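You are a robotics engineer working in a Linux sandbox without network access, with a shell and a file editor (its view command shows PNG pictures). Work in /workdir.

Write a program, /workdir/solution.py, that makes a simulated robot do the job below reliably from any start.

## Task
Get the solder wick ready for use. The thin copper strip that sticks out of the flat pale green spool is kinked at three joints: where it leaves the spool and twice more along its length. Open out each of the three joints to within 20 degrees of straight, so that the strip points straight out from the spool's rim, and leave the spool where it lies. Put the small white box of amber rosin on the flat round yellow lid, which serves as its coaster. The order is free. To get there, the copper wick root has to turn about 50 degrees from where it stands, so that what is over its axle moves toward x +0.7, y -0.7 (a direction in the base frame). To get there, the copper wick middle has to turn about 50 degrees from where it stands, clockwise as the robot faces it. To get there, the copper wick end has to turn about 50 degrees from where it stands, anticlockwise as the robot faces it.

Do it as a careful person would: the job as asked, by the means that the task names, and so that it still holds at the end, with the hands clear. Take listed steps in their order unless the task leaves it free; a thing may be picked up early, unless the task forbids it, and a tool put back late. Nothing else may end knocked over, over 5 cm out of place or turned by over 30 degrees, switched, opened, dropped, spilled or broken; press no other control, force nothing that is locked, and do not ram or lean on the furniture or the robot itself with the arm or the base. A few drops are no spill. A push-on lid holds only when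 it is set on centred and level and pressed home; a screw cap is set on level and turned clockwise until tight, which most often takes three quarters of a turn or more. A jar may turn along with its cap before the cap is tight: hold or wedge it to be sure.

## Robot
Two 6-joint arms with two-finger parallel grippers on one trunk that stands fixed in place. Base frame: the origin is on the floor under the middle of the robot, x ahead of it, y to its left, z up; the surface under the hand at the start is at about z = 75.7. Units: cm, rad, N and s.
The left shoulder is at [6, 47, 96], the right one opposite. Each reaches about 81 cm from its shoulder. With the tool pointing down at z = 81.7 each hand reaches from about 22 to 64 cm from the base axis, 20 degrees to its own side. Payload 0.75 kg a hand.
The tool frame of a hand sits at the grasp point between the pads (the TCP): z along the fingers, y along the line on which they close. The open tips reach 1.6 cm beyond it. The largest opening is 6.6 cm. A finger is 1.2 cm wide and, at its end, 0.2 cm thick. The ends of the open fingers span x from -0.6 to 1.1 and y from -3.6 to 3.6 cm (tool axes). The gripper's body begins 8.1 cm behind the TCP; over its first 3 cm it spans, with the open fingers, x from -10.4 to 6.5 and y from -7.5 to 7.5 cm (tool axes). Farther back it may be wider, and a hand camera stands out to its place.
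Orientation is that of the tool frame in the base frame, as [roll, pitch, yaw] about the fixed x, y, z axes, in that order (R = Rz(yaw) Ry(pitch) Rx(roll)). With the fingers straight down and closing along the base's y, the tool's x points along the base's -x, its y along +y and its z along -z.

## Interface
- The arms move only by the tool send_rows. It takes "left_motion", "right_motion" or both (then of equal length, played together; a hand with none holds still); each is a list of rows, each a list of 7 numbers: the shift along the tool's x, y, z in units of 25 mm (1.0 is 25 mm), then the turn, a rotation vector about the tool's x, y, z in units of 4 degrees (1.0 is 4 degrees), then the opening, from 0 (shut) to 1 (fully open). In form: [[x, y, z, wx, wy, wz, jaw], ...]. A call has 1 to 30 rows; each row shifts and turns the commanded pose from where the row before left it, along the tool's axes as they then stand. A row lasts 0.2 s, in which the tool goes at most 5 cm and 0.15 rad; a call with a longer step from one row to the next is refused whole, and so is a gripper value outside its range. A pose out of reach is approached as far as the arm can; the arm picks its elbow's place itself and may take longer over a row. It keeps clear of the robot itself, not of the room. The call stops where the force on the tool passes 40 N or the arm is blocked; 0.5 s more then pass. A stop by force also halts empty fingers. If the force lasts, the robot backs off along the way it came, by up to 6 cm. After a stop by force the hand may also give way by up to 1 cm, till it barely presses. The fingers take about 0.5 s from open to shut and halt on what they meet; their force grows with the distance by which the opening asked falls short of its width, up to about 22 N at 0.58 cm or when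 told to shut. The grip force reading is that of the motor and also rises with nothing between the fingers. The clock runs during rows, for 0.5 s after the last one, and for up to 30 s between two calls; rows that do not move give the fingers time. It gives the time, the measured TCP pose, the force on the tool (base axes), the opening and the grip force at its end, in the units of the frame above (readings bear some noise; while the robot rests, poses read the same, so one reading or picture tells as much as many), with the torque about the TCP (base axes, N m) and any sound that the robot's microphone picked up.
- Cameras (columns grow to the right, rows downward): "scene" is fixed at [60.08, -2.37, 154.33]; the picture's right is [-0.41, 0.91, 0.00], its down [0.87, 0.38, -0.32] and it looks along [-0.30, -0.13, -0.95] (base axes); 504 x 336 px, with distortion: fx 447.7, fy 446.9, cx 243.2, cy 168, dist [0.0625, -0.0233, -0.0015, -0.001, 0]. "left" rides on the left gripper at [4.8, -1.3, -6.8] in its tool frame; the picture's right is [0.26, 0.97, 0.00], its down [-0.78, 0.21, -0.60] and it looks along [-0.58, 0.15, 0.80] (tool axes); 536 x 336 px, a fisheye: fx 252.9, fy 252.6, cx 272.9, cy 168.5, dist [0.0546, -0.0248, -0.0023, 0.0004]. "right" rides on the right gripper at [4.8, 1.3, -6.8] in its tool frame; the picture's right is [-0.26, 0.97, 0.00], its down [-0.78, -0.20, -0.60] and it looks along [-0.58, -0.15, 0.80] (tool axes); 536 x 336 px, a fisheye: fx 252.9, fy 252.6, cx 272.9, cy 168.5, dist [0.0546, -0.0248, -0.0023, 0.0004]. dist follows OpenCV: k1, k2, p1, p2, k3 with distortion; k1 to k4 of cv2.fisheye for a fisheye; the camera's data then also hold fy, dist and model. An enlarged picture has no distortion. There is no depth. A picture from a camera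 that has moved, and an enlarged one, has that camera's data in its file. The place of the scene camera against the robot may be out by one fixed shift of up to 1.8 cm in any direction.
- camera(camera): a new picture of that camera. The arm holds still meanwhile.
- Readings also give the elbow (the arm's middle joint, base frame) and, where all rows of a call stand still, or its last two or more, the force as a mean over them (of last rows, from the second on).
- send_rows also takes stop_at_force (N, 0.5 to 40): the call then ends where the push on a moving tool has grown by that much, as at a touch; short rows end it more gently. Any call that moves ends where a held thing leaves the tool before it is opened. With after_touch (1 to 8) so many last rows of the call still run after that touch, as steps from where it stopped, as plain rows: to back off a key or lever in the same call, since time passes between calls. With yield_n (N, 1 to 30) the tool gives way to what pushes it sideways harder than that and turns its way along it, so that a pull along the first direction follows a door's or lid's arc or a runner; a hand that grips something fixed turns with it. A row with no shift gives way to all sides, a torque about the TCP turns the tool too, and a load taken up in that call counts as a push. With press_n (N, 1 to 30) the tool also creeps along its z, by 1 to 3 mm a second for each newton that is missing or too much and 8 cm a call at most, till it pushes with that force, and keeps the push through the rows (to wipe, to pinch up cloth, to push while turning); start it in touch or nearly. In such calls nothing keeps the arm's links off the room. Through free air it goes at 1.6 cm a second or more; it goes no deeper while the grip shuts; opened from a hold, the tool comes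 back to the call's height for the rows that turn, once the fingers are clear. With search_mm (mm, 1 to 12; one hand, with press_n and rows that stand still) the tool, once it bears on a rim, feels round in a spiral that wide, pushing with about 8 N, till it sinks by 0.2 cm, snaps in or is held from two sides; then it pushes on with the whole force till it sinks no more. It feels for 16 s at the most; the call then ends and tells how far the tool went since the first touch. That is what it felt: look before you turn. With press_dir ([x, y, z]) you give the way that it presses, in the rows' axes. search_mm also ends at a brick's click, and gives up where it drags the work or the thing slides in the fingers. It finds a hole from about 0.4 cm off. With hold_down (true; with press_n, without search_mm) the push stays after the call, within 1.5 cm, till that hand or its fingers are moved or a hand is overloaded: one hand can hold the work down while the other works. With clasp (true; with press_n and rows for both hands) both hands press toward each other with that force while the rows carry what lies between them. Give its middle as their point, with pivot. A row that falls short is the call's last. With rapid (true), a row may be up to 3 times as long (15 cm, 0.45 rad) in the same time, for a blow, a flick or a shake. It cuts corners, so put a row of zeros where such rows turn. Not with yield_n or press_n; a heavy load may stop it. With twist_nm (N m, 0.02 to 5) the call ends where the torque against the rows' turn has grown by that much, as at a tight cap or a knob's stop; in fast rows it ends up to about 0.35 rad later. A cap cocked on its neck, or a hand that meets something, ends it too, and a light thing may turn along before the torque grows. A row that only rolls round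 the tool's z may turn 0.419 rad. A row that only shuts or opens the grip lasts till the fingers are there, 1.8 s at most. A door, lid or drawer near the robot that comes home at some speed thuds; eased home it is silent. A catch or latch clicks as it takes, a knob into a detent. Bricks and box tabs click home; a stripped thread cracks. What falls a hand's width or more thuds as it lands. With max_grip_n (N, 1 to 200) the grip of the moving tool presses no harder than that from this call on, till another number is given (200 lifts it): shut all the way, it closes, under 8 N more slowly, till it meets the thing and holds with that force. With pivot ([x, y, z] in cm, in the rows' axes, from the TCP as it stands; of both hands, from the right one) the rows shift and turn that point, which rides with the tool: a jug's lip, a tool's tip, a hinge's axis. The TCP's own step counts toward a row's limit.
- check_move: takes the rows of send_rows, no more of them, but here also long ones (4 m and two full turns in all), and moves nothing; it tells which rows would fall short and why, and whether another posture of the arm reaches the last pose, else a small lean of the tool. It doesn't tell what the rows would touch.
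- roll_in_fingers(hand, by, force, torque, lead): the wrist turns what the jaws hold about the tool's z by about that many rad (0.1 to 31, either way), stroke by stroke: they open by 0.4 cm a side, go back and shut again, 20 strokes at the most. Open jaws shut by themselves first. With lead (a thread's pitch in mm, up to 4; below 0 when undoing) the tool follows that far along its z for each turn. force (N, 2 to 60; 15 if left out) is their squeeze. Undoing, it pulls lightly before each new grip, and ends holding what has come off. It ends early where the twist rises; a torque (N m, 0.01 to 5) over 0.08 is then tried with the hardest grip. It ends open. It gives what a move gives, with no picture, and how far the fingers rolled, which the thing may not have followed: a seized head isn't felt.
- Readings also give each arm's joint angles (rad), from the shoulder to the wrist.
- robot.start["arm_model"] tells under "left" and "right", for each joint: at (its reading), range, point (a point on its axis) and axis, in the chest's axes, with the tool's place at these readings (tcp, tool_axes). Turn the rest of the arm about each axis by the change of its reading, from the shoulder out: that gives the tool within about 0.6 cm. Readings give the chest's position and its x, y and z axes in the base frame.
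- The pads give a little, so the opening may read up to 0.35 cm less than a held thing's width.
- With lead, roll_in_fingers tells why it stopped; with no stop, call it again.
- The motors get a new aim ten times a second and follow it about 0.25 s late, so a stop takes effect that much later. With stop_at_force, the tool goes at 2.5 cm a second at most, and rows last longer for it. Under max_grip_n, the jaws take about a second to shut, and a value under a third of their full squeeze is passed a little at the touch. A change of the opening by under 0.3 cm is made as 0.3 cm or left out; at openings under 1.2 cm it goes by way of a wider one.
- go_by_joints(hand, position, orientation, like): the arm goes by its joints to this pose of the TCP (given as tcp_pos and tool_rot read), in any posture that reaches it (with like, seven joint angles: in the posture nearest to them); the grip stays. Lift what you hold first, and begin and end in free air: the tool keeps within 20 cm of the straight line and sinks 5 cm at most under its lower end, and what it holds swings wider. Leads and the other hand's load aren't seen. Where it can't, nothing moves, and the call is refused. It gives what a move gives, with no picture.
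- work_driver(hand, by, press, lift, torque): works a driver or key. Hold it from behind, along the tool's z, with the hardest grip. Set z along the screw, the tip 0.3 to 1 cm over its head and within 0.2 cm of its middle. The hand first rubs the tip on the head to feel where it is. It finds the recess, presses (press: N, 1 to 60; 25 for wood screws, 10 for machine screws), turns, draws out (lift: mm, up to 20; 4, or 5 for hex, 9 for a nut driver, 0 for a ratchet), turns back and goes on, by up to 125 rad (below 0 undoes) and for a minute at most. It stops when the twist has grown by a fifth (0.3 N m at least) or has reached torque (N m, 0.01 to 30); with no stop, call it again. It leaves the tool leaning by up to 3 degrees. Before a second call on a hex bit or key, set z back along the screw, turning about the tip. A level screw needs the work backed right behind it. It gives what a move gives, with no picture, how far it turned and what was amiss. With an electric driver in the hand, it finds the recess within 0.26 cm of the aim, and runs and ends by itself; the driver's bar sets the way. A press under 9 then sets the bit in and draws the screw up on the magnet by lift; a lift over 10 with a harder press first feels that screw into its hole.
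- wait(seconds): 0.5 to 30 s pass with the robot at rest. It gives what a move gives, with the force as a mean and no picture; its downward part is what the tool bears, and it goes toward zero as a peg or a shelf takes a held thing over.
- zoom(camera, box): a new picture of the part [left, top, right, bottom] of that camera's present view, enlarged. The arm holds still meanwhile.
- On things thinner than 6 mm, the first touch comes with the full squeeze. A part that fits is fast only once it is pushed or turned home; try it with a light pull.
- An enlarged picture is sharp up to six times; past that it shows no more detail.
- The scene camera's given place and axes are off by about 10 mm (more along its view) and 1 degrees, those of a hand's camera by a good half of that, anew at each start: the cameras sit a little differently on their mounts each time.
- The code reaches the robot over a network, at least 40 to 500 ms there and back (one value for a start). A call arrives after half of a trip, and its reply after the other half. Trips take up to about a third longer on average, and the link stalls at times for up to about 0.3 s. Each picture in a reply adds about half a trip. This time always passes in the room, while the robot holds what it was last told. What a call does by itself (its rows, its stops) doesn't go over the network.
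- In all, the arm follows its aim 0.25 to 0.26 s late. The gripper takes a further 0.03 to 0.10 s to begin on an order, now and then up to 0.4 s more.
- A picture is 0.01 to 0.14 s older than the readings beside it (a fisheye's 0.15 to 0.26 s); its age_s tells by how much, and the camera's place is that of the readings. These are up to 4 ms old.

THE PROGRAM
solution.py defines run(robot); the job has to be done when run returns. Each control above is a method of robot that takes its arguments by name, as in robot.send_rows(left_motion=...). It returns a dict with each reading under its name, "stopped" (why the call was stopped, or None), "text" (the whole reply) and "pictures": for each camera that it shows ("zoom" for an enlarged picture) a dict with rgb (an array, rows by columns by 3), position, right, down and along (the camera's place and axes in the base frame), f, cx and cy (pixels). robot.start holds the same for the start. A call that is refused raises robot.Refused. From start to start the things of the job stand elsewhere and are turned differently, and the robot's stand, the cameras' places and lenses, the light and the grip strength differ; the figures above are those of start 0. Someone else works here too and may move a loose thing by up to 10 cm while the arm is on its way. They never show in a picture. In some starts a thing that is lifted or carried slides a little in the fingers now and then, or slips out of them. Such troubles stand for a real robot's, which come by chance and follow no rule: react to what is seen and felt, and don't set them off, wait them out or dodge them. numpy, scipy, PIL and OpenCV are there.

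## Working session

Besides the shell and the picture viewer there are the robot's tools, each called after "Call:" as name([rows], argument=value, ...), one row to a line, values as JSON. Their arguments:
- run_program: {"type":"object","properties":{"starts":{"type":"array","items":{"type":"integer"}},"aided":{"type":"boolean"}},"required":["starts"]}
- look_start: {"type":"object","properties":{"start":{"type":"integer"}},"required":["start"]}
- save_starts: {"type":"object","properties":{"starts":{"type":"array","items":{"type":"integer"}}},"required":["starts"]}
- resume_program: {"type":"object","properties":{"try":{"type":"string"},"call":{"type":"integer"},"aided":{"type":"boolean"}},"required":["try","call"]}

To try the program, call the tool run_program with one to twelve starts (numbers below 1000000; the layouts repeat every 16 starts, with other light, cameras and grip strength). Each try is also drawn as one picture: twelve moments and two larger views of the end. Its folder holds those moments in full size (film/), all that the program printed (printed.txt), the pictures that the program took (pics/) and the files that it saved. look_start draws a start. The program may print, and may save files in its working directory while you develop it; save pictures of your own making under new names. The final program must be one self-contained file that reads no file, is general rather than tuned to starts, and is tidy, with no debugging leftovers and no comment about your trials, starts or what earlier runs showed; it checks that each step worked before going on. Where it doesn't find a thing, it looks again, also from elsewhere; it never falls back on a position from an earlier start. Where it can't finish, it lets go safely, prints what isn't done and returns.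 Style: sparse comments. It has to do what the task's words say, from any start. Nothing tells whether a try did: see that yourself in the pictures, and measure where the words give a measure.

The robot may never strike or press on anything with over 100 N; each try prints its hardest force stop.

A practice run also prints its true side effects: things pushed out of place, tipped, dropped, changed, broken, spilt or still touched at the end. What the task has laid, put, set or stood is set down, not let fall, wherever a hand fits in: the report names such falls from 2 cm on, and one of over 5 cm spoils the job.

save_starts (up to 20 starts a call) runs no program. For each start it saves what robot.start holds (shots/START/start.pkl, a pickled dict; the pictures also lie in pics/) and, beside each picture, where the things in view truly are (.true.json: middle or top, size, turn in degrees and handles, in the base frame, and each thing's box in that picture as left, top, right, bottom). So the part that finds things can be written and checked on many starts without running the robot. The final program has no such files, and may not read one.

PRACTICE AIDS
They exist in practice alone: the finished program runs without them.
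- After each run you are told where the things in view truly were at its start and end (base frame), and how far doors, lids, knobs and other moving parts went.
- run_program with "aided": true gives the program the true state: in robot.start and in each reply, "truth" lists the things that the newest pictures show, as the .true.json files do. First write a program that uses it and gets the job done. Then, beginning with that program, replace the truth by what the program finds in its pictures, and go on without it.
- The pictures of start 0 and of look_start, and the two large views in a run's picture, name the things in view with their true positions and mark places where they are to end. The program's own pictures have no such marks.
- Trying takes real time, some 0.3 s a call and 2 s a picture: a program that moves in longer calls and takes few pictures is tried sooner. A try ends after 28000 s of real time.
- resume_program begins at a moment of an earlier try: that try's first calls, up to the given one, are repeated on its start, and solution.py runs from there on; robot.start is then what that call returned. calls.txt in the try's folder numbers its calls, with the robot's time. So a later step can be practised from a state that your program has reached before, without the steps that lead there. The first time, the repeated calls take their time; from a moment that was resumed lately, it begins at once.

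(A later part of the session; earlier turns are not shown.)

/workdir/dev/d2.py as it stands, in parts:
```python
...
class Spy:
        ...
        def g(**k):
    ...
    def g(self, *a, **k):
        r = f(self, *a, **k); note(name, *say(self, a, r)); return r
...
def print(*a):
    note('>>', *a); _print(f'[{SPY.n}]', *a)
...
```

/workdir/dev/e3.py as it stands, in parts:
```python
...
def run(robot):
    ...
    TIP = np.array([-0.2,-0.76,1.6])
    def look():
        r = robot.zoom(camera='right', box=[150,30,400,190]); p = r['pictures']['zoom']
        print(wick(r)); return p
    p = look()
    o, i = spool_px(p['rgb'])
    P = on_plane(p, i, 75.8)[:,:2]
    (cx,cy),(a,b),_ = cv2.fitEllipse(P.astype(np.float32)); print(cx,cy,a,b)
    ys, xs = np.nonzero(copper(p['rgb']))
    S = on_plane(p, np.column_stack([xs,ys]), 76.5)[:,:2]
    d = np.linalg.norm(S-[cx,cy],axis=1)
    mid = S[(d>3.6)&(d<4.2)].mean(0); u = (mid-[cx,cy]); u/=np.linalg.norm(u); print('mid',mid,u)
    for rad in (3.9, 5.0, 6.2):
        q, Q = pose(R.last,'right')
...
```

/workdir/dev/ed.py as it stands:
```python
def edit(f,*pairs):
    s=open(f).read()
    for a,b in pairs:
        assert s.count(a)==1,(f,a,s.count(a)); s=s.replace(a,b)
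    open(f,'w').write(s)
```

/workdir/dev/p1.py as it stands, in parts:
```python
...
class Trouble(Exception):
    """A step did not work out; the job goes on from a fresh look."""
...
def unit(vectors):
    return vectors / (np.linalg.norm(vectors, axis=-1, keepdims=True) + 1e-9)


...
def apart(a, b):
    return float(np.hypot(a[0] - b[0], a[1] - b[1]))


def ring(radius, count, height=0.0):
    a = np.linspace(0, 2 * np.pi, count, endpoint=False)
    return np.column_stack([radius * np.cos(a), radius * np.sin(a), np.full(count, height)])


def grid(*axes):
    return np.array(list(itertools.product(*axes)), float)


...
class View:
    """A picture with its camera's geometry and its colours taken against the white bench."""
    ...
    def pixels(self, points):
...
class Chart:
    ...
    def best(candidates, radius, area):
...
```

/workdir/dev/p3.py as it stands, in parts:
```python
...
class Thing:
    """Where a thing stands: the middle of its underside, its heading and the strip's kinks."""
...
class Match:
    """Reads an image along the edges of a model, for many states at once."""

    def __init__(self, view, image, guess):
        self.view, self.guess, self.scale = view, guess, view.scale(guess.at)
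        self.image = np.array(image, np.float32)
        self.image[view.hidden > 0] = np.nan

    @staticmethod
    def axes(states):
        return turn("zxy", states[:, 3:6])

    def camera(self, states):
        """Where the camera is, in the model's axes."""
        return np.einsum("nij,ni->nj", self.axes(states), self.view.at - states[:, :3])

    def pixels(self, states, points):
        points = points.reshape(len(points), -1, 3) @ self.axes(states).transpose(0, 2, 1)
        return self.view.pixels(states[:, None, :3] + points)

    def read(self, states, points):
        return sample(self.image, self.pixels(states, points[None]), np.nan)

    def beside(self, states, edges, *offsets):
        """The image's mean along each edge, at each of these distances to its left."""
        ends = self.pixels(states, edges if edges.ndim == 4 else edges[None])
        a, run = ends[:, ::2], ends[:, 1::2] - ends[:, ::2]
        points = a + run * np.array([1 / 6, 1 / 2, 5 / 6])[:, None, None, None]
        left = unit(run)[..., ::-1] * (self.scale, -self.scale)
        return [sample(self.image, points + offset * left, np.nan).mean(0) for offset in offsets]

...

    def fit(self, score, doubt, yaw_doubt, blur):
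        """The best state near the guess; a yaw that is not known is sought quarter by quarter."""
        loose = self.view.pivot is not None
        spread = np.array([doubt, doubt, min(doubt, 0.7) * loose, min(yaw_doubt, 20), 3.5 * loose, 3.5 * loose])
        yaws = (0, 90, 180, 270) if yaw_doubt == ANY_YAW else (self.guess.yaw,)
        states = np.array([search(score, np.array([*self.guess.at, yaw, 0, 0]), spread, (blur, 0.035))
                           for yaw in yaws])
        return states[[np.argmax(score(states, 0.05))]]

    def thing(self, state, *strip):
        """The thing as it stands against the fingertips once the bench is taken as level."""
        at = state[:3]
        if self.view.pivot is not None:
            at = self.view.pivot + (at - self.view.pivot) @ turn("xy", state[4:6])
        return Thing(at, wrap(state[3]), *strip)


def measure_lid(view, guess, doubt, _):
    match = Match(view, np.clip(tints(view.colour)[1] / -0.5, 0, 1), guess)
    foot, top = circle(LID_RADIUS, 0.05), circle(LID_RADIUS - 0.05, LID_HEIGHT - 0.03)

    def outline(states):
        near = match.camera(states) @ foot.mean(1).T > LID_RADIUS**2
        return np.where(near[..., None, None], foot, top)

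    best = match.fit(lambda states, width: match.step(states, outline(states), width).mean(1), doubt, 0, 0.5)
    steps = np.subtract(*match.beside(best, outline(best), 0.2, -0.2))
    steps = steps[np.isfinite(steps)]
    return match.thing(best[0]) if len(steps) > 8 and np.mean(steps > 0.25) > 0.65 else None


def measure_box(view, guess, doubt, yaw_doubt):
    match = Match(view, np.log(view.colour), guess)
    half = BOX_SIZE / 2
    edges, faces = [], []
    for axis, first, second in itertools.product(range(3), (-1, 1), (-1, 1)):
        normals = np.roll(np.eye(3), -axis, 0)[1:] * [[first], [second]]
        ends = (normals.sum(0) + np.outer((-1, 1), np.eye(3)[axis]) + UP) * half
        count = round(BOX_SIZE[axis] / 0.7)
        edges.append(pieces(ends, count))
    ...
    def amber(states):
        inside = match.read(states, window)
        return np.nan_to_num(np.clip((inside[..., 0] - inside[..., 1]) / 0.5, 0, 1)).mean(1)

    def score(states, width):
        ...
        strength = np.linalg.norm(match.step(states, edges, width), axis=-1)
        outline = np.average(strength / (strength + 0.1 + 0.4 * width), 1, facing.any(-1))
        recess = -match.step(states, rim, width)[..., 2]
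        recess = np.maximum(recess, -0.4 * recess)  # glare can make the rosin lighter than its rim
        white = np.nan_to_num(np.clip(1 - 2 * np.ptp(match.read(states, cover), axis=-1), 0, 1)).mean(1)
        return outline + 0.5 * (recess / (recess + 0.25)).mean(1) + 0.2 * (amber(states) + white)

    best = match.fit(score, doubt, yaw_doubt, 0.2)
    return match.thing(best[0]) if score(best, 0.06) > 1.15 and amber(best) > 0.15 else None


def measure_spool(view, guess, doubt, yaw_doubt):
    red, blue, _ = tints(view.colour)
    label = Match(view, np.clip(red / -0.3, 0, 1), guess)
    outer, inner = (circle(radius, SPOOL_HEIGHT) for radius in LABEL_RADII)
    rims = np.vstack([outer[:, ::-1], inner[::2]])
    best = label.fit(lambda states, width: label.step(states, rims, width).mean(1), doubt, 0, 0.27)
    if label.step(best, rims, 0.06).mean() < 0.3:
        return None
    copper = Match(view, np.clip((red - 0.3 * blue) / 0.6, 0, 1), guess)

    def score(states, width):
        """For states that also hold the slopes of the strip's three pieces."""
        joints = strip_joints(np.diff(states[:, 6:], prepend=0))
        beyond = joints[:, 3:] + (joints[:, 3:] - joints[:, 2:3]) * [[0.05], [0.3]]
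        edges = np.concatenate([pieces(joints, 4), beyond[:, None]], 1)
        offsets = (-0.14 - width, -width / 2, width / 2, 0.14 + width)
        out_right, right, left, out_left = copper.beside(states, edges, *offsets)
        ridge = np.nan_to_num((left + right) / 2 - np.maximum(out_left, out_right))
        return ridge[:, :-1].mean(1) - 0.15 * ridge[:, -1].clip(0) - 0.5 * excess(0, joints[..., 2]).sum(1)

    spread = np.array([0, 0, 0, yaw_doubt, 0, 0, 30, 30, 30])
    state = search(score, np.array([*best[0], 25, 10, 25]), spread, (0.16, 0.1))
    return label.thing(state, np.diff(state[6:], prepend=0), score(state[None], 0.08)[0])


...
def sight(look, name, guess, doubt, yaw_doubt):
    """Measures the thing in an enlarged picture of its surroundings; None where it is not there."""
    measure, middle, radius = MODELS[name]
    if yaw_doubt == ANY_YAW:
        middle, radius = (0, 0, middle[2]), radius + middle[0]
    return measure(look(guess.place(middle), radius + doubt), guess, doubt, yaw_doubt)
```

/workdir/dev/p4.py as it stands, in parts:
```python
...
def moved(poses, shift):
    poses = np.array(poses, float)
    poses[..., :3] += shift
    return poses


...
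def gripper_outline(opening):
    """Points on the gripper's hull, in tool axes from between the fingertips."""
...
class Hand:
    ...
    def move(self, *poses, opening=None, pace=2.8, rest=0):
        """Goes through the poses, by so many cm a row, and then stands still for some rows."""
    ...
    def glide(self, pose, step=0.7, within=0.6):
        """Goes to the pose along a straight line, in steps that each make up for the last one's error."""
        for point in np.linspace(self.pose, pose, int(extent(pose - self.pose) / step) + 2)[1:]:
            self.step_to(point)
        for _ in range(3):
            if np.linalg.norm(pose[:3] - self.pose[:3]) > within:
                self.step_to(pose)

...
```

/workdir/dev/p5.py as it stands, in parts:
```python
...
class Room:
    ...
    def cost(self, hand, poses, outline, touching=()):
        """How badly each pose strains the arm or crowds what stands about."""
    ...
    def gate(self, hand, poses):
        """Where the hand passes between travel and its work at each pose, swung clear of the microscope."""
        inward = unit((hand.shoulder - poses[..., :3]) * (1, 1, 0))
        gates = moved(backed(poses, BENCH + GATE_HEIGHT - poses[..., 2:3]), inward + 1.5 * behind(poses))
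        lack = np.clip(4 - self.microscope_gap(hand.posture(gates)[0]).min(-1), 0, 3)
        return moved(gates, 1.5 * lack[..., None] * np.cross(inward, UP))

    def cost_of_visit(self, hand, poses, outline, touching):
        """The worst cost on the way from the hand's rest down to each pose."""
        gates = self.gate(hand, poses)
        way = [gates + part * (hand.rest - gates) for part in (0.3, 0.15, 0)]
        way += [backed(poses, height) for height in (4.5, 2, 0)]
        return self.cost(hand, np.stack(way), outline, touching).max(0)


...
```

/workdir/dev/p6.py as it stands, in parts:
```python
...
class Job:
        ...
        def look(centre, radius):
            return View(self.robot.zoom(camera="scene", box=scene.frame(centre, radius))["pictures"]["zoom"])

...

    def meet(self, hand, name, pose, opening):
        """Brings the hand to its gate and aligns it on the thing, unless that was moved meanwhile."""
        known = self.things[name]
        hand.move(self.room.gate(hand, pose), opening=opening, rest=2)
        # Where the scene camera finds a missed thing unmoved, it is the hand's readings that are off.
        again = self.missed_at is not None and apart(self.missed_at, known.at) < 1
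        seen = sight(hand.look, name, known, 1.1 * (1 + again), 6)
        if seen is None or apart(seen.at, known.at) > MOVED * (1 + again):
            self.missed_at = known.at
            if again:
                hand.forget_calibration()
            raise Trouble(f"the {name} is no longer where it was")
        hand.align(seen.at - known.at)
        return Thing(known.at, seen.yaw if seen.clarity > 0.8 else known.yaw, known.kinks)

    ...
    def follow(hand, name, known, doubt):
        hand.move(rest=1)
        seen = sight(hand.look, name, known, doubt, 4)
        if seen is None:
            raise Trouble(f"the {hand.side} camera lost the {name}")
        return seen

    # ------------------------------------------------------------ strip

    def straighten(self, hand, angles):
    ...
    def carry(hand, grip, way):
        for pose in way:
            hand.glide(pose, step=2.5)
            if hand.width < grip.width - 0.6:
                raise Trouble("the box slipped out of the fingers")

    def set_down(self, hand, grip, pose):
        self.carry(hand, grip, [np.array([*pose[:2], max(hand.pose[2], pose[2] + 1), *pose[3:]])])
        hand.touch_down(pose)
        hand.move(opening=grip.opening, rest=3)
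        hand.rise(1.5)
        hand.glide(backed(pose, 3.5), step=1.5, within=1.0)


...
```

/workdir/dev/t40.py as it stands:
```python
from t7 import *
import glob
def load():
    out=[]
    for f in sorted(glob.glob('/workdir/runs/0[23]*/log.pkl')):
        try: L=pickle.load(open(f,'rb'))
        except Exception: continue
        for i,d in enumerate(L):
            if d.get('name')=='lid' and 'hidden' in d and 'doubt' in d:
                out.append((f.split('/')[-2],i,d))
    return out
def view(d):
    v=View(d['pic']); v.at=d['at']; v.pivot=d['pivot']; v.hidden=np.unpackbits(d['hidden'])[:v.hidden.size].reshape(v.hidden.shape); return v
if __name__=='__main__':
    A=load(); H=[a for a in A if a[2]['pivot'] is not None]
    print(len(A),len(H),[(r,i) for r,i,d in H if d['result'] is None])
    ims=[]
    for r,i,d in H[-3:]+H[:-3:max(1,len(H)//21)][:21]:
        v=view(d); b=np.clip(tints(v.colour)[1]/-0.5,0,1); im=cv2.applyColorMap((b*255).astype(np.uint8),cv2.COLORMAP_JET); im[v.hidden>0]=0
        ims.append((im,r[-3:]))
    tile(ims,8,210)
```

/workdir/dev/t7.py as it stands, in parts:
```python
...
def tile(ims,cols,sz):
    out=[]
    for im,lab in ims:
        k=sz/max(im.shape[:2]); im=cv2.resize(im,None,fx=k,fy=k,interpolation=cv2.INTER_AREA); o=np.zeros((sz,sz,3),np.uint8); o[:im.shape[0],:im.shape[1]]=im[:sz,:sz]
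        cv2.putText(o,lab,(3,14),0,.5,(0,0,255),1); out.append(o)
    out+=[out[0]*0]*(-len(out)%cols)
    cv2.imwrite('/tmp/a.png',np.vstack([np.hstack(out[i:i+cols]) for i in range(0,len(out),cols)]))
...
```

Call:
resume_program(try="033_start180", call=88)

```text
start 180: the program ran to its end; ended at 258 s after 94 calls; force stops 0; side effects: none; picture: runs/036_start180/film.png
truly, at the start (base frame, cm): copper wick root middle [38.5, -13.3, 75.9], turned to 49.9 degrees (shut -60.0, open 60.0); copper wick middle middle [39.4, -14.2, 76.5], turned to -50.0 degrees (shut -60.0, open 60.0); copper wick end middle [40.3, -15.2, 77.2], turned to 50.0 degrees (shut -60.0, open 60.0); rosin box middle [47.1, -16.3, 76.1], turned -48.0 degrees; flux tub lid middle [53.3, -5.0, 75.4], turned -90.0 degrees; microscope cord middle [53.3, -42.0, 85.1]; microscope head middle [31.2, -50.0, 104.8], slid to -0.01 (shut -2.0, open 2.0); battery cell pack middle [48.0, -39.4, 78.2], turned -90.0 degrees; solder wick spool middle [37.0, -11.0, 75.4], turned -90.0 degrees; heat tape roll middle [46.9, -39.5, 77.0], turned -90.0 degrees; flux paste tub middle [36.1, -37.2, 77.8], turned 71.0 degrees; dust blower middle [31.8, -44.7, 78.8]; microscope plug middle [67.5, -32.5, 79.2], turned -90.0 degrees; speakers drawer middle [67.6, 1.3, 86.1], slid to 0.0 (shut 0.0, open 9.5); grey chip middle [34.6, -54.2, 76.1], turned -94.0 degrees; cameras drawer middle [67.6, 8.0, 86.1], slid to 0.0 (shut 0.0, open 9.5)
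truly, at the end (base frame, cm): rosin box middle [53.6, -5.0, 77.0], turned 2.0 degrees; flux tub lid middle [53.5, -4.9, 75.4], turned -90.0 degrees; solder wick spool middle [36.8, -11.3, 75.4], turned -91.0 degrees; flux paste tub middle [36.1, -37.2, 77.8], turned 71.0 degrees; microscope head middle [31.2, -50.0, 104.8], slid to -0.01 (shut -2.0, open 2.0); ring light switch middle [37.9, -46.2, 102.2], turned to 44.0 degrees (shut 0.0, open 44.0); dust blower middle [31.8, -44.7, 78.8]
truly, parts that move: copper wick root turns from -60 (shut) to 60 (open) degrees: 49.9 at the start, -9.4 to 49.9 on the way, -8.8 at the end; copper wick middle turns from -60 (shut) to 60 (open) degrees: -50 at the start, -51.1 to 10.1 on the way, 8 at the end; copper wick end turns from -60 (shut) to 60 (open) degrees: 50 at the start, 0.7 to 50 on the way, 0.7 at the end; microscope head slides from -20 (shut) to 20 (open) mm: -0.1 at the start, -0.1 to -0.1 on the way, -0.1 at the end; speakers drawer slides from 0 (shut) to 95 (open) mm: 0 at the start, 0 to 0 on the way, 0 at the end; cameras drawer slides from 0 (shut) to 95 (open) mm: 0 at the start, 0 to 0 on the way, 0 at the end; ports drawer slides from 0 (shut) to 95 (open) mm: 0 at the start, 0 to 0 on the way, 0 at the end; motors drawer slides from 0 (shut) to 95 (open) mm: 0 at the start, 0 to 0 on the way, 0 at the end
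['arm_model', 'chest axes', 'chest position', 'clock', 'left_contact_force', 'left_elbow', 'left_grip_width', 'left_gripper_force', 'left_joint angles', 'left_tcp_pos', 'left_tool_rot', 'left_torque', 'pictures', "right joints allow a turn about the tool's z of", 'right_contact_force', 'right_elbow', 'right_grip_width', 'right_gripper_force', 'right_joint angles', 'right_tcp_pos', 'right_tool_rot', 'right_torque', 'stopped', 'text']
[92] The strip is straight and the box stands on the lid.
```

```bash
cd /workdir/dev; cat > t42.py <<'E'
from t40 import *
import json,inspect
src=open('p3.py').read(); a=src.index('def measure_box'); b=src.index('def measure_spool')
exec(src[a:b].replace('def measure_box','def mb').replace('return match.thing(best[0]) if score(best, 0.06) > 1.15 and amber(best) > 0.15 else None',
 'return match.thing(best[0]), score(best,0.06)[0], amber(best)[0], np.nanmean(match.read(best,window))-np.nanmean(match.read(best,cover))'))
def loadb():
    out=[]
    for f in sorted(glob.glob('/workdir/runs/0[23]*/log.pkl')):
        try: L=pickle.load(open(f,'rb'))
        except Exception: continue
        out+=[(f.split('/')[-2],i,d) for i,d in enumerate(L) if d.get('name')=='box' and 'hidden' in d and 'doubt' in d]
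    return out
def frompic(run,n):
    m=json.load(open(f'/workdir/runs/{run}/pics/{n}_zoom.json')); m['rgb']=cv2.imread(f'/workdir/runs/{run}/pics/{n}_zoom.png')[:,:,::-1].copy(); return m
if __name__=='__main__':
    for n in ('113','122','137'):
        v=View(frompic('033_start180',n)); v.pivot=v.at+7.5*unit(np.array([47.1,-16.3,84])-v.at)
        t,s,a,gl=mb(v,Thing([47.1,-16.3,75],-48),1.1,6); print(n,t.at,t.yaw,s,a,gl)
    B=loadb(); print(len(B))
    rows=[]
    for r,i,d in B:
        if d['pivot'] is None and d['result'] is not None and (i%3 or r<'027'): continue
        t,s,a,gl=mb(view(d),Thing(**d['guess']),d['doubt'],d['yaw_doubt']); rows.append((r,i,d['pivot'] is not None,d['result'] is not None,s,a,gl))
    pickle.dump(rows,open('/tmp/rows.pkl','wb'))
    for hand in (True,False):
        P=[x for x in rows if x[2]==hand and x[3]]; print('hand',hand,len(P),'scores',np.sort([x[4] for x in P])[:10].round(2),np.percentile([x[4] for x in P],(10,50)),'amber',np.sort([x[5] for x in P])[:10].round(2))
    for x in rows:
        if not x[3] or x[5]<0.4: print(x[:4],np.round(x[4:],2))
E
time python3 t42.py
```

```text
Still running in the background as job /tmp/bash_jobs.1000/7b4cff7a98f4 (pid 8794).
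```

```bash
cat /tmp/bash_jobs.1000/7b4cff7a98f4/stdout; tail -5 /tmp/bash_jobs.1000/7b4cff7a98f4/stderr
```

```text
113 [ 46.66 -15.7   75.88] -50.27423116002723 1.1078358 0.35164356 -0.18363322
122 [ 46.67 -15.65  75.82] -50.432504984747084 1.0794698 0.31113195 -0.14997756
137 [ 46.71 -15.94  75.57] -49.93748914165417 1.1337913 0.28376544 -0.05609083
720
hand True 318 scores [1.15 1.15 1.15 1.15 1.16 1.16 1.16 1.17 1.17 1.17] [1.23 1.46] amber [0.22 0.26 0.27 0.28 0.29 0.29 0.3  0.31 0.32 0.32]
hand False 27 scores [1.4  1.44 1.47 1.48 1.49 1.5  1.51 1.53 1.54 1.55] [1.47 1.56] amber [0.93 0.95 0.99 0.99 0.99 1.   1.   1.   1.   1.  ]
('020_start114', 12, True, True) [ 1.34  0.37 -0.1 ]
('020_start114', 13, True, True) [ 1.43  0.39 -0.29]
('020_start114', 14, True, True) [ 1.43  0.39 -0.49]
('020_start115', 16, True, False) [ 0.91  0.48 -1.59]
('020_start116', 12, True, True) [ 1.24  0.39 -0.26]
('022_start118', 13, True, True) [ 1.23  0.35 -0.05]
('022_start122', 17, True, True) [1.27 0.27 0.02]
('022_start122', 18, True, False) [ 0.75  0.   -0.05]
('022_start125', 15, True, False) [ 1.11  0.62 -0.54]
('022_start125', 20, True, False) [ 1.12  0.47 -0.31]
('023_start130', 12, True, True) [ 1.32  0.34 -0.11]
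('023_start130', 13, True, True) [ 1.34  0.29 -0.11]
('023_start130', 14, True, True) [ 1.37  0.29 -0.37]
('023_start132', 12, True, True) [ 1.18  0.4  -0.24]
('023_start133', 13, True, False) [ 0.34  0.01 -0.07]
('024_start134', 15, True, False) [0.8  0.   0.12]
('024_start135', 13, True, True) [ 1.31  0.35 -0.12]
('024_start135', 16, True, False) [ 1.15  0.64 -0.6 ]
('024_start136', 15, True, False) [1.23 0.   0.12]
('024_start141', 17, True, False) [ 1.17  0.12 -0.35]
('024_start143', 15, True, False) [ 1.1   0.   -0.31]
('024_start144', 14, True, False) [ 0.62  0.01 -0.22]
('024_start144', 30, True, False) [0.7  0.   0.07]
('027_start144', 13, True, False) [0.73 0.53 0.16]
('027_start145', 15, True, False) [ 0.5   0.01 -0.03]
('027_start146', 12, True, True) [ 1.35  0.38 -0.16]
('027_start146', 13, True, True) [ 1.31  0.28 -0.22]
('027_start146', 14, True, True) [ 1.37  0.35 -0.45]
('027_start146', 15, True, False) [ 1.07  0.54 -0.71]
('027_start147', 18, True, True) [ 1.18  0.4  -1.03]
('027_start147', 26, True, False) [ 1.13  0.8  -0.64]
('027_start148', 12, True, True) [ 1.19  0.37 -0.17]
('027_start148', 15, True, False) [ 0.72  0.33 -0.42]
('027_start149', 15, True, False) [ 1.03  0.61 -0.68]
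('028_start144', 12, True, False) [0.82 0.58 0.1 ]
('029_start150', 10, True, True) [ 1.34  0.32 -0.06]
('029_start150', 15, False, False) [ 0.82  0.05 -0.13]
('029_start150', 17, True, False) [ 1.13  0.85 -1.1 ]
('029_start150', 21, False, False) [0.74 0.   0.05]
('029_start150', 23, True, False) [0.78 0.01 0.28]
('029_start150', 26, False, False) [ 0.9   0.03 -0.09]
('029_start150', 27, True, False) [ 1.13  0.85 -0.74]
('029_start150', 28, True, False) [ 1.12  1.   -0.64]
('029_start150', 29, True, False) [ 1.13  0.84 -1.09]
('029_start150', 30, True, False) [ 0.99  0.83 -0.8 ]
('029_start150', 33, False, False) [ 0.9   0.03 -0.09]
('029_start150', 34, True, False) [ 1.13  0.85 -0.75]
('029_start150', 35, True, False) [ 1.12  1.   -0.52]
('029_start150', 36, True, False) [ 1.13  0.85 -1.09]
('029_start150', 37, True, False) [ 1.01  0.83 -0.83]
('029_start150', 40, False, False) [ 0.91  0.03 -0.09]
('029_start150', 41, True, False) [ 1.11  0.83 -0.74]
('029_start150', 42, True, False) [ 1.12  1.   -0.71]
('029_start150', 43, True, False) [ 1.14  0.85 -1.09]
('029_start150', 44, True, False) [ 1.    0.84 -0.61]
('029_start150', 47, False, False) [ 0.91  0.03 -0.09]
('029_start150', 48, True, False) [ 1.13  0.84 -0.73]
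('029_start150', 49, True, False) [ 1.12  0.98 -0.64]
('029_start150', 50, True, False) [ 1.12  0.85 -1.1 ]
('029_start150', 51, True, False) [ 1.01  0.83 -0.71]
('029_start150', 54, False, False) [ 0.9   0.04 -0.09]
('029_start150', 55, True, False) [ 1.12  0.85 -1.11]
('029_start150', 56, True, False) [ 1.13  0.85 -1.09]
('029_start150', 57, True, False) [ 1.01  0.83 -0.85]
('029_start150', 60, False, False) [ 0.9   0.03 -0.05]
('029_start150', 61, True, False) [ 1.15  0.85 -0.74]
('029_start150', 62, True, False) [ 1.14  0.77 -0.51]
('029_start150', 63, True, False) [ 1.12  0.84 -1.08]
('029_start150', 64, True, False) [ 1.03  0.83 -0.77]
('029_start150', 67, False, False) [ 0.9   0.03 -0.08]
('029_start150', 68, True, False) [ 1.14  0.84 -0.73]
('029_start150', 69, True, False) [ 1.13  0.85 -1.1 ]
('029_start150', 70, True, False) [ 1.03  0.83 -0.91]
('029_start150', 73, False, False) [ 0.9   0.03 -0.08]
('029_start150', 74, True, False) [ 1.11  0.85 -1.1 ]
('029_start150', 75, True, False) [ 1.13  0.91 -0.55]
('029_start150', 76, True, False) [ 1.14  0.85 -1.1 ]
('029_start150', 77, True, False) [ 1.05  0.83 -0.91]
('029_start150', 80, False, False) [ 0.9   0.04 -0.08]
('029_start150', 81, True, False) [ 1.13  0.84 -0.74]
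('029_start150', 82, True, False) [ 1.13  0.85 -1.08]
('029_start150', 83, True, False) [ 1.06  0.83 -0.78]
('029_start150', 86, False, False) [ 0.9   0.04 -0.08]
('029_start150', 87, True, False) [ 1.12  0.84 -0.75]
('029_start150', 88, True, False) [ 1.14  0.86 -1.1 ]
('029_start150', 89, True, False) [ 1.04  0.82 -0.87]
('029_start150', 92, False, False) [ 0.91  0.03 -0.09]
('029_start150', 93, True, False) [ 0.55  0.   -0.35]
('029_start150', 94, True, False) [ 1.14  0.84 -0.73]
('029_start150', 95, True, False) [ 1.13  0.85 -1.09]
('029_start150', 96, True, False) [ 1.02  0.83 -0.79]
('029_start150', 99, False, False) [ 0.9   0.04 -0.09]
('029_start150', 100, True, False) [ 1.14  0.83 -0.74]
('029_start150', 101, True, False) [ 1.14  0.85 -1.09]
('029_start150', 102, True, False) [ 1.07  0.84 -0.92]
('029_start150', 105, False, False) [ 0.9   0.03 -0.09]
('029_start150', 106, True, False) [ 1.15  0.84 -0.72]
('029_start150', 107, True, False) [ 1.14  0.86 -1.07]
('029_start150', 108, True, False) [ 1.07  0.83 -0.86]
('029_start151', 4, True, True) [ 1.29  0.3  -0.18]
('029_start151', 11, True, True) [ 1.23  0.32 -0.22]
('029_start151', 12, True, True) [ 1.31  0.31 -0.46]
('029_start152', 5, True, False) [0.82 0.   0.1 ]
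('029_start152', 20, False, False) [ 1.13  0.56 -0.36]
('029_start152', 21, False, False) [ 1.13  0.56 -0.37]
('029_start152', 30, False, False) [ 1.14  0.57 -0.36]
('029_start152', 31, False, False) [ 1.13  0.56 -0.36]
('029_start152', 32, True, False) [ 1.12  0.58 -0.35]
('029_start152', 35, True, False) [ 1.03  0.55 -0.37]
('029_start152', 38, False, False) [ 1.14  0.57 -0.37]
('029_start152', 39, False, False) [ 1.14  0.57 -0.37]
('029_start152', 40, True, False) [ 1.11  0.56 -0.34]
('029_start152', 42, True, False) [ 1.12  0.57 -0.32]
('029_start152', 45, False, False) [ 1.13  0.57 -0.37]
('029_start152', 46, False, False) [ 1.13  0.58 -0.37]
('029_start152', 47, True, False) [ 1.13  0.58 -0.37]
('029_start152', 48, True, False) [0.83 0.01 0.05]
('029_start152', 50, True, False) [ 1.12  0.56 -0.43]
('029_start152', 53, False, False) [ 1.14  0.56 -0.36]
('029_start152', 54, False, False) [ 1.14  0.56 -0.37]
('029_start152', 55, True, False) [ 1.13  0.58 -0.37]
('029_start152', 57, True, False) [ 1.11  0.6  -0.44]
('029_start152', 60, False, False) [ 1.13  0.56 -0.36]
('029_start152', 61, False, False) [ 1.13  0.57 -0.37]
('029_start152', 62, True, False) [ 1.1   0.57 -0.34]
('029_start152', 64, True, False) [ 1.1   0.59 -0.42]
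('029_start152', 67, False, False) [ 1.14  0.57 -0.37]
('029_start152', 68, False, False) [ 1.14  0.57 -0.36]
('029_start152', 69, True, False) [ 1.12  0.58 -0.37]
('029_start152', 71, True, False) [ 1.12  0.6  -0.44]
('029_start152', 74, False, False) [ 1.14  0.57 -0.37]
('029_start152', 75, False, False) [ 1.13  0.56 -0.36]
('029_start152', 76, True, False) [ 1.12  0.59 -0.35]
('029_start152', 78, True, False) [ 1.12  0.54 -0.42]
('029_start152', 81, False, False) [ 1.14  0.57 -0.36]
('029_start152', 82, False, False) [ 1.13  0.56 -0.37]
('029_start152', 83, True, False) [ 1.11  0.57 -0.36]
('029_start152', 86, True, False) [ 0.94  0.3  -0.64]
('029_start152', 89, False, False) [ 1.14  0.56 -0.36]
('029_start152', 90, False, False) [ 1.14  0.56 -0.36]
('029_start152', 91, True, False) [ 1.11  0.57 -0.35]
('029_start152', 93, True, False) [ 1.13  0.57 -0.42]
('029_start152', 96, False, False) [ 1.14  0.57 -0.37]
('029_start152', 97, False, False) [ 1.13  0.57 -0.36]
('029_start152', 98, True, False) [ 1.12  0.57 -0.36]
('029_start152', 100, True, False) [ 1.12  0.61 -0.47]
('029_start152', 103, False, False) [ 1.14  0.56 -0.36]
('029_start152', 104, False, False) [ 1.13  0.57 -0.37]
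('029_start152', 105, True, False) [ 1.11  0.57 -0.34]
('029_start152', 107, True, False) [ 1.13  0.6  -0.43]
('029_start152', 110, False, False) [ 1.13  0.56 -0.36]
('029_start152', 111, False, False) [ 1.13  0.57 -0.37]
('029_start152', 112, True, False) [ 1.12  0.58 -0.36]
('029_start152', 114, True, False) [ 1.02  0.02 -0.2 ]
('029_start152', 117, False, False) [ 1.14  0.57 -0.36]
('029_start152', 118, False, False) [ 1.14  0.57 -0.37]
('029_start152', 119, True, False) [ 1.13  0.58 -0.36]
('029_start156', 11, True, True) [ 1.2   0.26 -0.08]
('029_start156', 12, True, True) [ 1.34  0.32 -0.33]
('029_start156', 15, False, False) [0.74 0.17 0.24]
('029_start156', 17, True, False) [ 0.86  0.   -0.11]
('029_start158', 11, True, False) [ 0.73  0.19 -0.64]
('030_start150', 5, True, False) [0.4  0.   0.01]
('030_start150', 10, True, True) [ 1.36  0.39 -0.28]
('030_start152', 5, True, False) [ 0.81  0.02 -0.01]
('030_start152', 20, False, False) [ 1.11  0.56 -0.36]
('030_start152', 21, False, False) [ 1.11  0.55 -0.36]
('030_start152', 25, True, False) [ 1.14  0.56 -0.35]
('030_start152', 28, False, False) [ 1.11  0.56 -0.36]
('030_start152', 29, False, False) [ 1.11  0.56 -0.36]
('030_start152', 34, False, False) [ 1.11  0.56 -0.36]
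('030_start152', 35, False, False) [ 0.92  0.57 -0.72]
('030_start152', 43, False, False) [ 1.04  0.52 -0.26]
('030_start152', 46, False, False) [ 1.03  0.52 -0.25]
('030_start152', 49, False, False) [ 1.04  0.53 -0.3 ]
('030_start152', 52, False, False) [ 1.04  0.53 -0.25]
('030_start152', 55, False, False) [ 1.03  0.52 -0.26]
('030_start152', 56, True, False) [ 1.13  0.78 -0.6 ]
('030_start152', 59, False, False) [ 1.03  0.54 -0.32]
('030_start152', 62, False, False) [ 1.03  0.53 -0.26]
('030_start152', 63, True, False) [ 1.13  0.   -0.07]
('030_start152', 66, False, False) [ 1.03  0.5  -0.27]
('030_start152', 68, True, False) [1.03 0.   0.14]
('030_start152', 71, False, False) [ 1.03  0.53 -0.31]
('030_start156', 5, True, False) [0.4  0.   0.03]
('030_start156', 16, True, True) [ 1.2   0.22 -0.18]
('030_start156', 17, True, True) [ 1.39  0.37 -0.39]
('030_start156', 20, False, False) [ 0.52  0.   -0.09]
('036_start180', 9, True, True) [ 1.17  0.33 -0.13]

real	16m31.939s
user	16m14.611s
sys	0m14.733s
```

```bash
cd /workdir/dev; cat > t43.py <<'E'
from t42 import *
sel=[('020_start115',16),('022_start125',15),('022_start125',20),('024_start135',16),('024_start136',15),('024_start141',17),('024_start143',15),('027_start146',15),('027_start147',26),('027_start149',15),('023_start132',12),('027_start147',18)]
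ims=[]
for r,i in sel:
    d=pickle.load(open(f'/workdir/runs/{r}/log.pkl','rb'))[i]; v=view(d); g=Thing(**d['guess']); m=Match(v,v.colour,g); im=v.rgb[:,:,::-1].copy()
    E=np.array([[a,b] for a in grid((-2.4,2.4),(-1,1),(0,2.2)) for b in grid((-2.4,2.4),(-1,1),(0,2.2)) if (a!=b).sum()==1])
    for a,b in m.pixels(np.array([[*g.at,g.yaw,0,0]]),E[None])[0].reshape(-1,2,2): cv2.line(im,tuple((a*16).astype(int)),tuple((b*16).astype(int)),(0,200,0),1,cv2.LINE_AA,4)
    ims.append((im,f"{r[-3:]} {i} {d['result'] is not None}"))
tile(ims,6,280)
E
python3 t43.py
```

```text
(no output)
```

View /tmp/a.png

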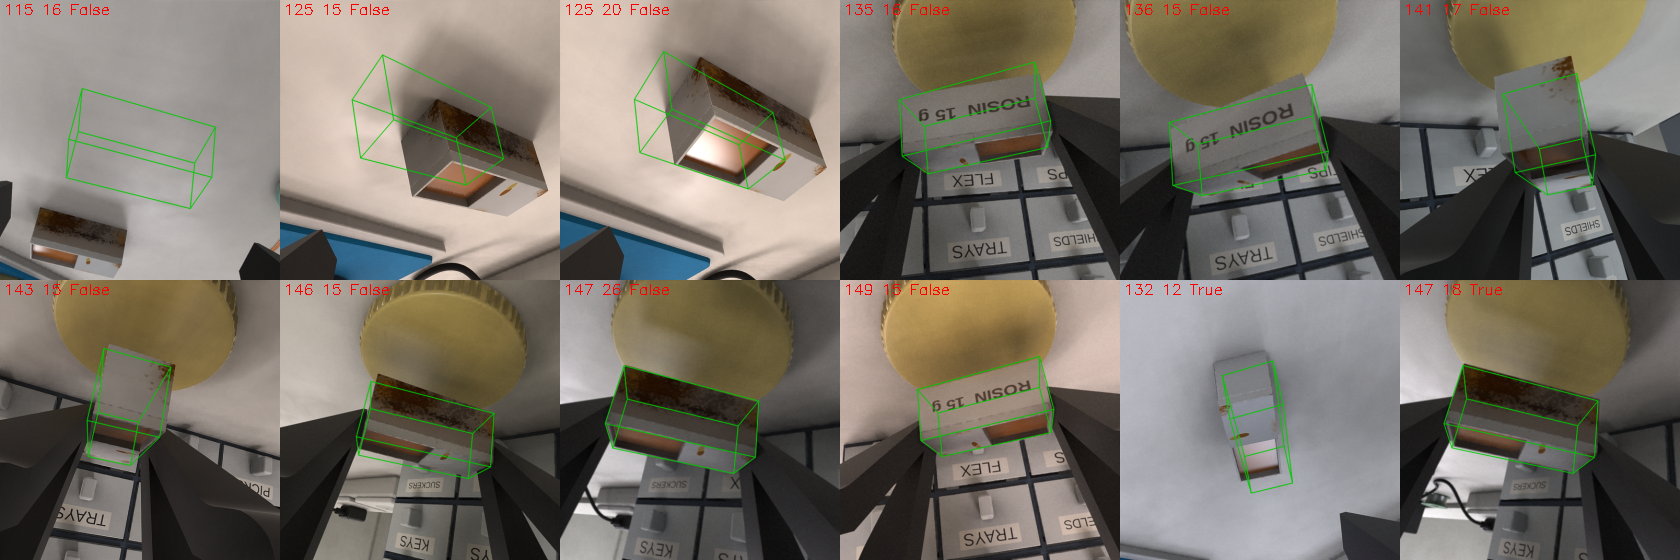

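```bash
cd /workdir/dev; python3 - <<'E'
from ed import edit
edit('p3.py',("np.mean(steps > 0.25) > 0.65","np.mean(steps > 0.25) > 0.55"))
edit('p5.py',('''    def cost_of_visit(self,''','''    def sidesteps(self, hand, load):
        """The two freest poses a short way beside the hand."""
        poses = moved(np.tile(hand.pose, (6, 1)), ring(3, 6, 1.0))
        outline = np.vstack([gripper_outline(hand.width), *([] if load is None else [load])])
        return poses[np.argsort(self.cost(hand, poses, outline))[:2]]

    def cost_of_visit(self,'''))
edit('p6.py',('''    def meet(self, hand, name, pose, opening):
        """Brings the hand to its gate and aligns it on the thing, unless that was moved meanwhile."""
        known = self.things[name]
        hand.move(self.room.gate(hand, pose), opening=opening, rest=2)
        # Where the scene camera finds a missed thing unmoved, it is the hand's readings that are off.
        again = self.missed_at is not None and apart(self.missed_at, known.at) < 1
        seen = sight(hand.look, name, known, 1.1 * (1 + again), 6)
''','''    def see(self, hand, name, known, doubt, yaw_doubt, load=None):
        """Measures a thing with the hand's camera. Glare may hide it, so a miss is checked from beside."""
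        for pose in (None, *self.room.sidesteps(hand, load)):
            if pose is not None:
                hand.glide(pose, step=2.5, within=1.0)
            hand.move(rest=1)
            seen = sight(lambda *area: hand.look(*area, load), name, known, doubt, yaw_doubt)
            if seen is not None:
                return seen
        return None

    def missed_before(self, known):
        """Whether the scene camera has found the thing again just where a hand's camera missed it."""
        return self.missed_at is not None and apart(self.missed_at, known.at) < 1

    def meet(self, hand, name, pose, opening):
        """Brings the hand to its gate and aligns it on the thing, unless that was moved meanwhile."""
        known = self.things[name]
        hand.move(self.room.gate(hand, pose), opening=opening)
        again = self.missed_before(known)
        seen = self.see(hand, name, known, 1.1 * (1 + again), 6)
'''),
('''            raise Trouble(f"the {name} is no longer where it was")
''','''            raise Trouble(f"the {hand.side} camera does not find the {name} where it was")
'''),
('''    @staticmethod
    def follow(hand, name, known, doubt):
        hand.move(rest=1)
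        seen = sight(hand.look, name, known, doubt, 4)
''','''    def follow(self, hand, name, known, doubt):
        seen = self.see(hand, name, known, doubt, 4)
'''),
('''            hand.move(rest=1)
            lid = sight(lambda *area: hand.look(*area, grip.load()), "lid", self.things["lid"], 1.4, 0)
            if lid is None:
                self.carry(hand, grip, way[-2::-1])
                self.set_down(hand, grip, pick)
                raise Trouble("the lid is no longer where it was")
            end = moved(end, lid.at - self.things["lid"].at)
''','''            known = self.things["lid"]
            lid = self.see(hand, "lid", known, 1.4, 0, grip.load())
            if lid is None and not self.missed_before(known):
                self.missed_at = known.at
                self.carry(hand, grip, way[::-1])
                self.set_down(hand, grip, pick)
                raise Trouble(f"the {hand.side} camera does not find the lid where it was")
            end = moved(end, (lid or known).at - known.at)
'''))
E
sed -n '/def move_box/,/def carry/p' p6.py; cat d4.py
```

```text
    def move_box(self, hand, grip, target):
        box = self.things["box"]
        box = self.meet(hand, "box", grip.pose(box.at, box.yaw), grip.opening)
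        for height in (4.5, 2.8):
            hand.glide(backed(grip.pose(box.at, box.yaw), height), step=2.5)
            box = self.follow(hand, "box", box, 0.5)
        pick = grip.pose(box.at, box.yaw)
        hand.glide(pick, within=0.3)
        hand.move(opening=0, rest=4)
        if abs(hand.width - grip.width) > 0.45:
            hand.shun()
            hand.move(opening=grip.opening, rest=3)
            raise Trouble("the fingers did not close on the box")

        way = grip.route(self.room, pick, target)[1]
        hand.rise(way[0, 2] - hand.pose[2])
        self.carry(hand, grip, way[1:])
        end = grip.pose(target, way[-1, 3] - grip.across - grip.askew)
        if target[2] > BENCH:
            known = self.things["lid"]
            lid = self.see(hand, "lid", known, 1.4, 0, grip.load())
            if lid is None and not self.missed_before(known):
                self.missed_at = known.at
                self.carry(hand, grip, way[::-1])
                self.set_down(hand, grip, pick)
                raise Trouble(f"the {hand.side} camera does not find the lid where it was")
            end = moved(end, (lid or known).at - known.at)
            self.placings += 1
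        self.set_down(hand, grip, end)
        self.things["box"] = Thing(target)

    @staticmethod
    def carry(hand, grip, way):

FAULT = {'n': 0, 'k': 0}
def work(self):
    self.survey()
    box_done = self.box_error < (CENTRED if self.placings < 2 else ON_LID)
    if not box_done:
        self.move_box(*self.choose(plan_box)); return False
    if self.straight_at is None:
        self.straighten(*self.choose(plan_press)); return False
    return True
Job.work = work
_carry = Job.carry
def carry(hand, grip, way):
    if len(way) == 3 and FAULT['n'] < 2:
        FAULT['n'] += 1
        a = hand.pose; b = way[-1]; part = (0.3, 0.55)[FAULT['n'] - 1]
        _carry(hand, grip, [way[0], way[0] + part * (way[1] - way[0])])
        if FAULT['n'] == 1: raise Trouble('injected abort')
        hand.move(opening=min(grip.width + 0.4, 6.6), rest=5); hand.move(opening=0, rest=3)
    _carry(hand, grip, way)
Job.carry = staticmethod(carry)
_run3 = run
def run(robot):
    FAULT['n'] = 0; _run3(robot)
```

```bash
cd /workdir/dev; python3 - <<'E'
from ed import edit
edit('p6.py',('''        for pose in (None, *self.room.sidesteps(hand, load)):
            if pose is not None:
                hand.glide(pose, step=2.5, within=1.0)
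            hand.move(rest=1)
            seen = sight(lambda *area: hand.look(*area, load), name, known, doubt, yaw_doubt)
            if seen is not None:
                return seen
        return None
''','''        def look():
            hand.move(rest=1)
            return sight(lambda *area: hand.look(*area, load), name, known, doubt, yaw_doubt)

        start, seen = hand.pose, look()
        for pose in self.room.sidesteps(hand, load):
            if seen is None:
                hand.glide(pose, step=2.5, within=1.0)
                seen = look()
                hand.glide(start, step=2.5)
        return seen
'''),("self.carry(hand, grip, way[::-1])","self.carry(hand, grip, way[-2::-1])"))
E
cat > d5.py <<'E'

# dev: every first look of a hand fails, the lid always
_see = Job.see
def see(self, hand, name, known, doubt, yaw_doubt, load=None):
    global sight
    real, calls = sight, []
    def fake(*a):
        calls.append(1); r = real(*a)
        return None if (len(calls) < 3 and name == 'box') or (len(calls) < 2 and name == 'spool') or name == 'lid' else r
    sight = fake
    try:
        return _see(self, hand, name, known, doubt, yaw_doubt, load)
    finally:
        sight = real
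Job.see = see
E
./mk.sh p1.py p2.py p3.py p4.py p5.py p6.py d2.py d5.py
```

```text
1291 /workdir/solution.py
```

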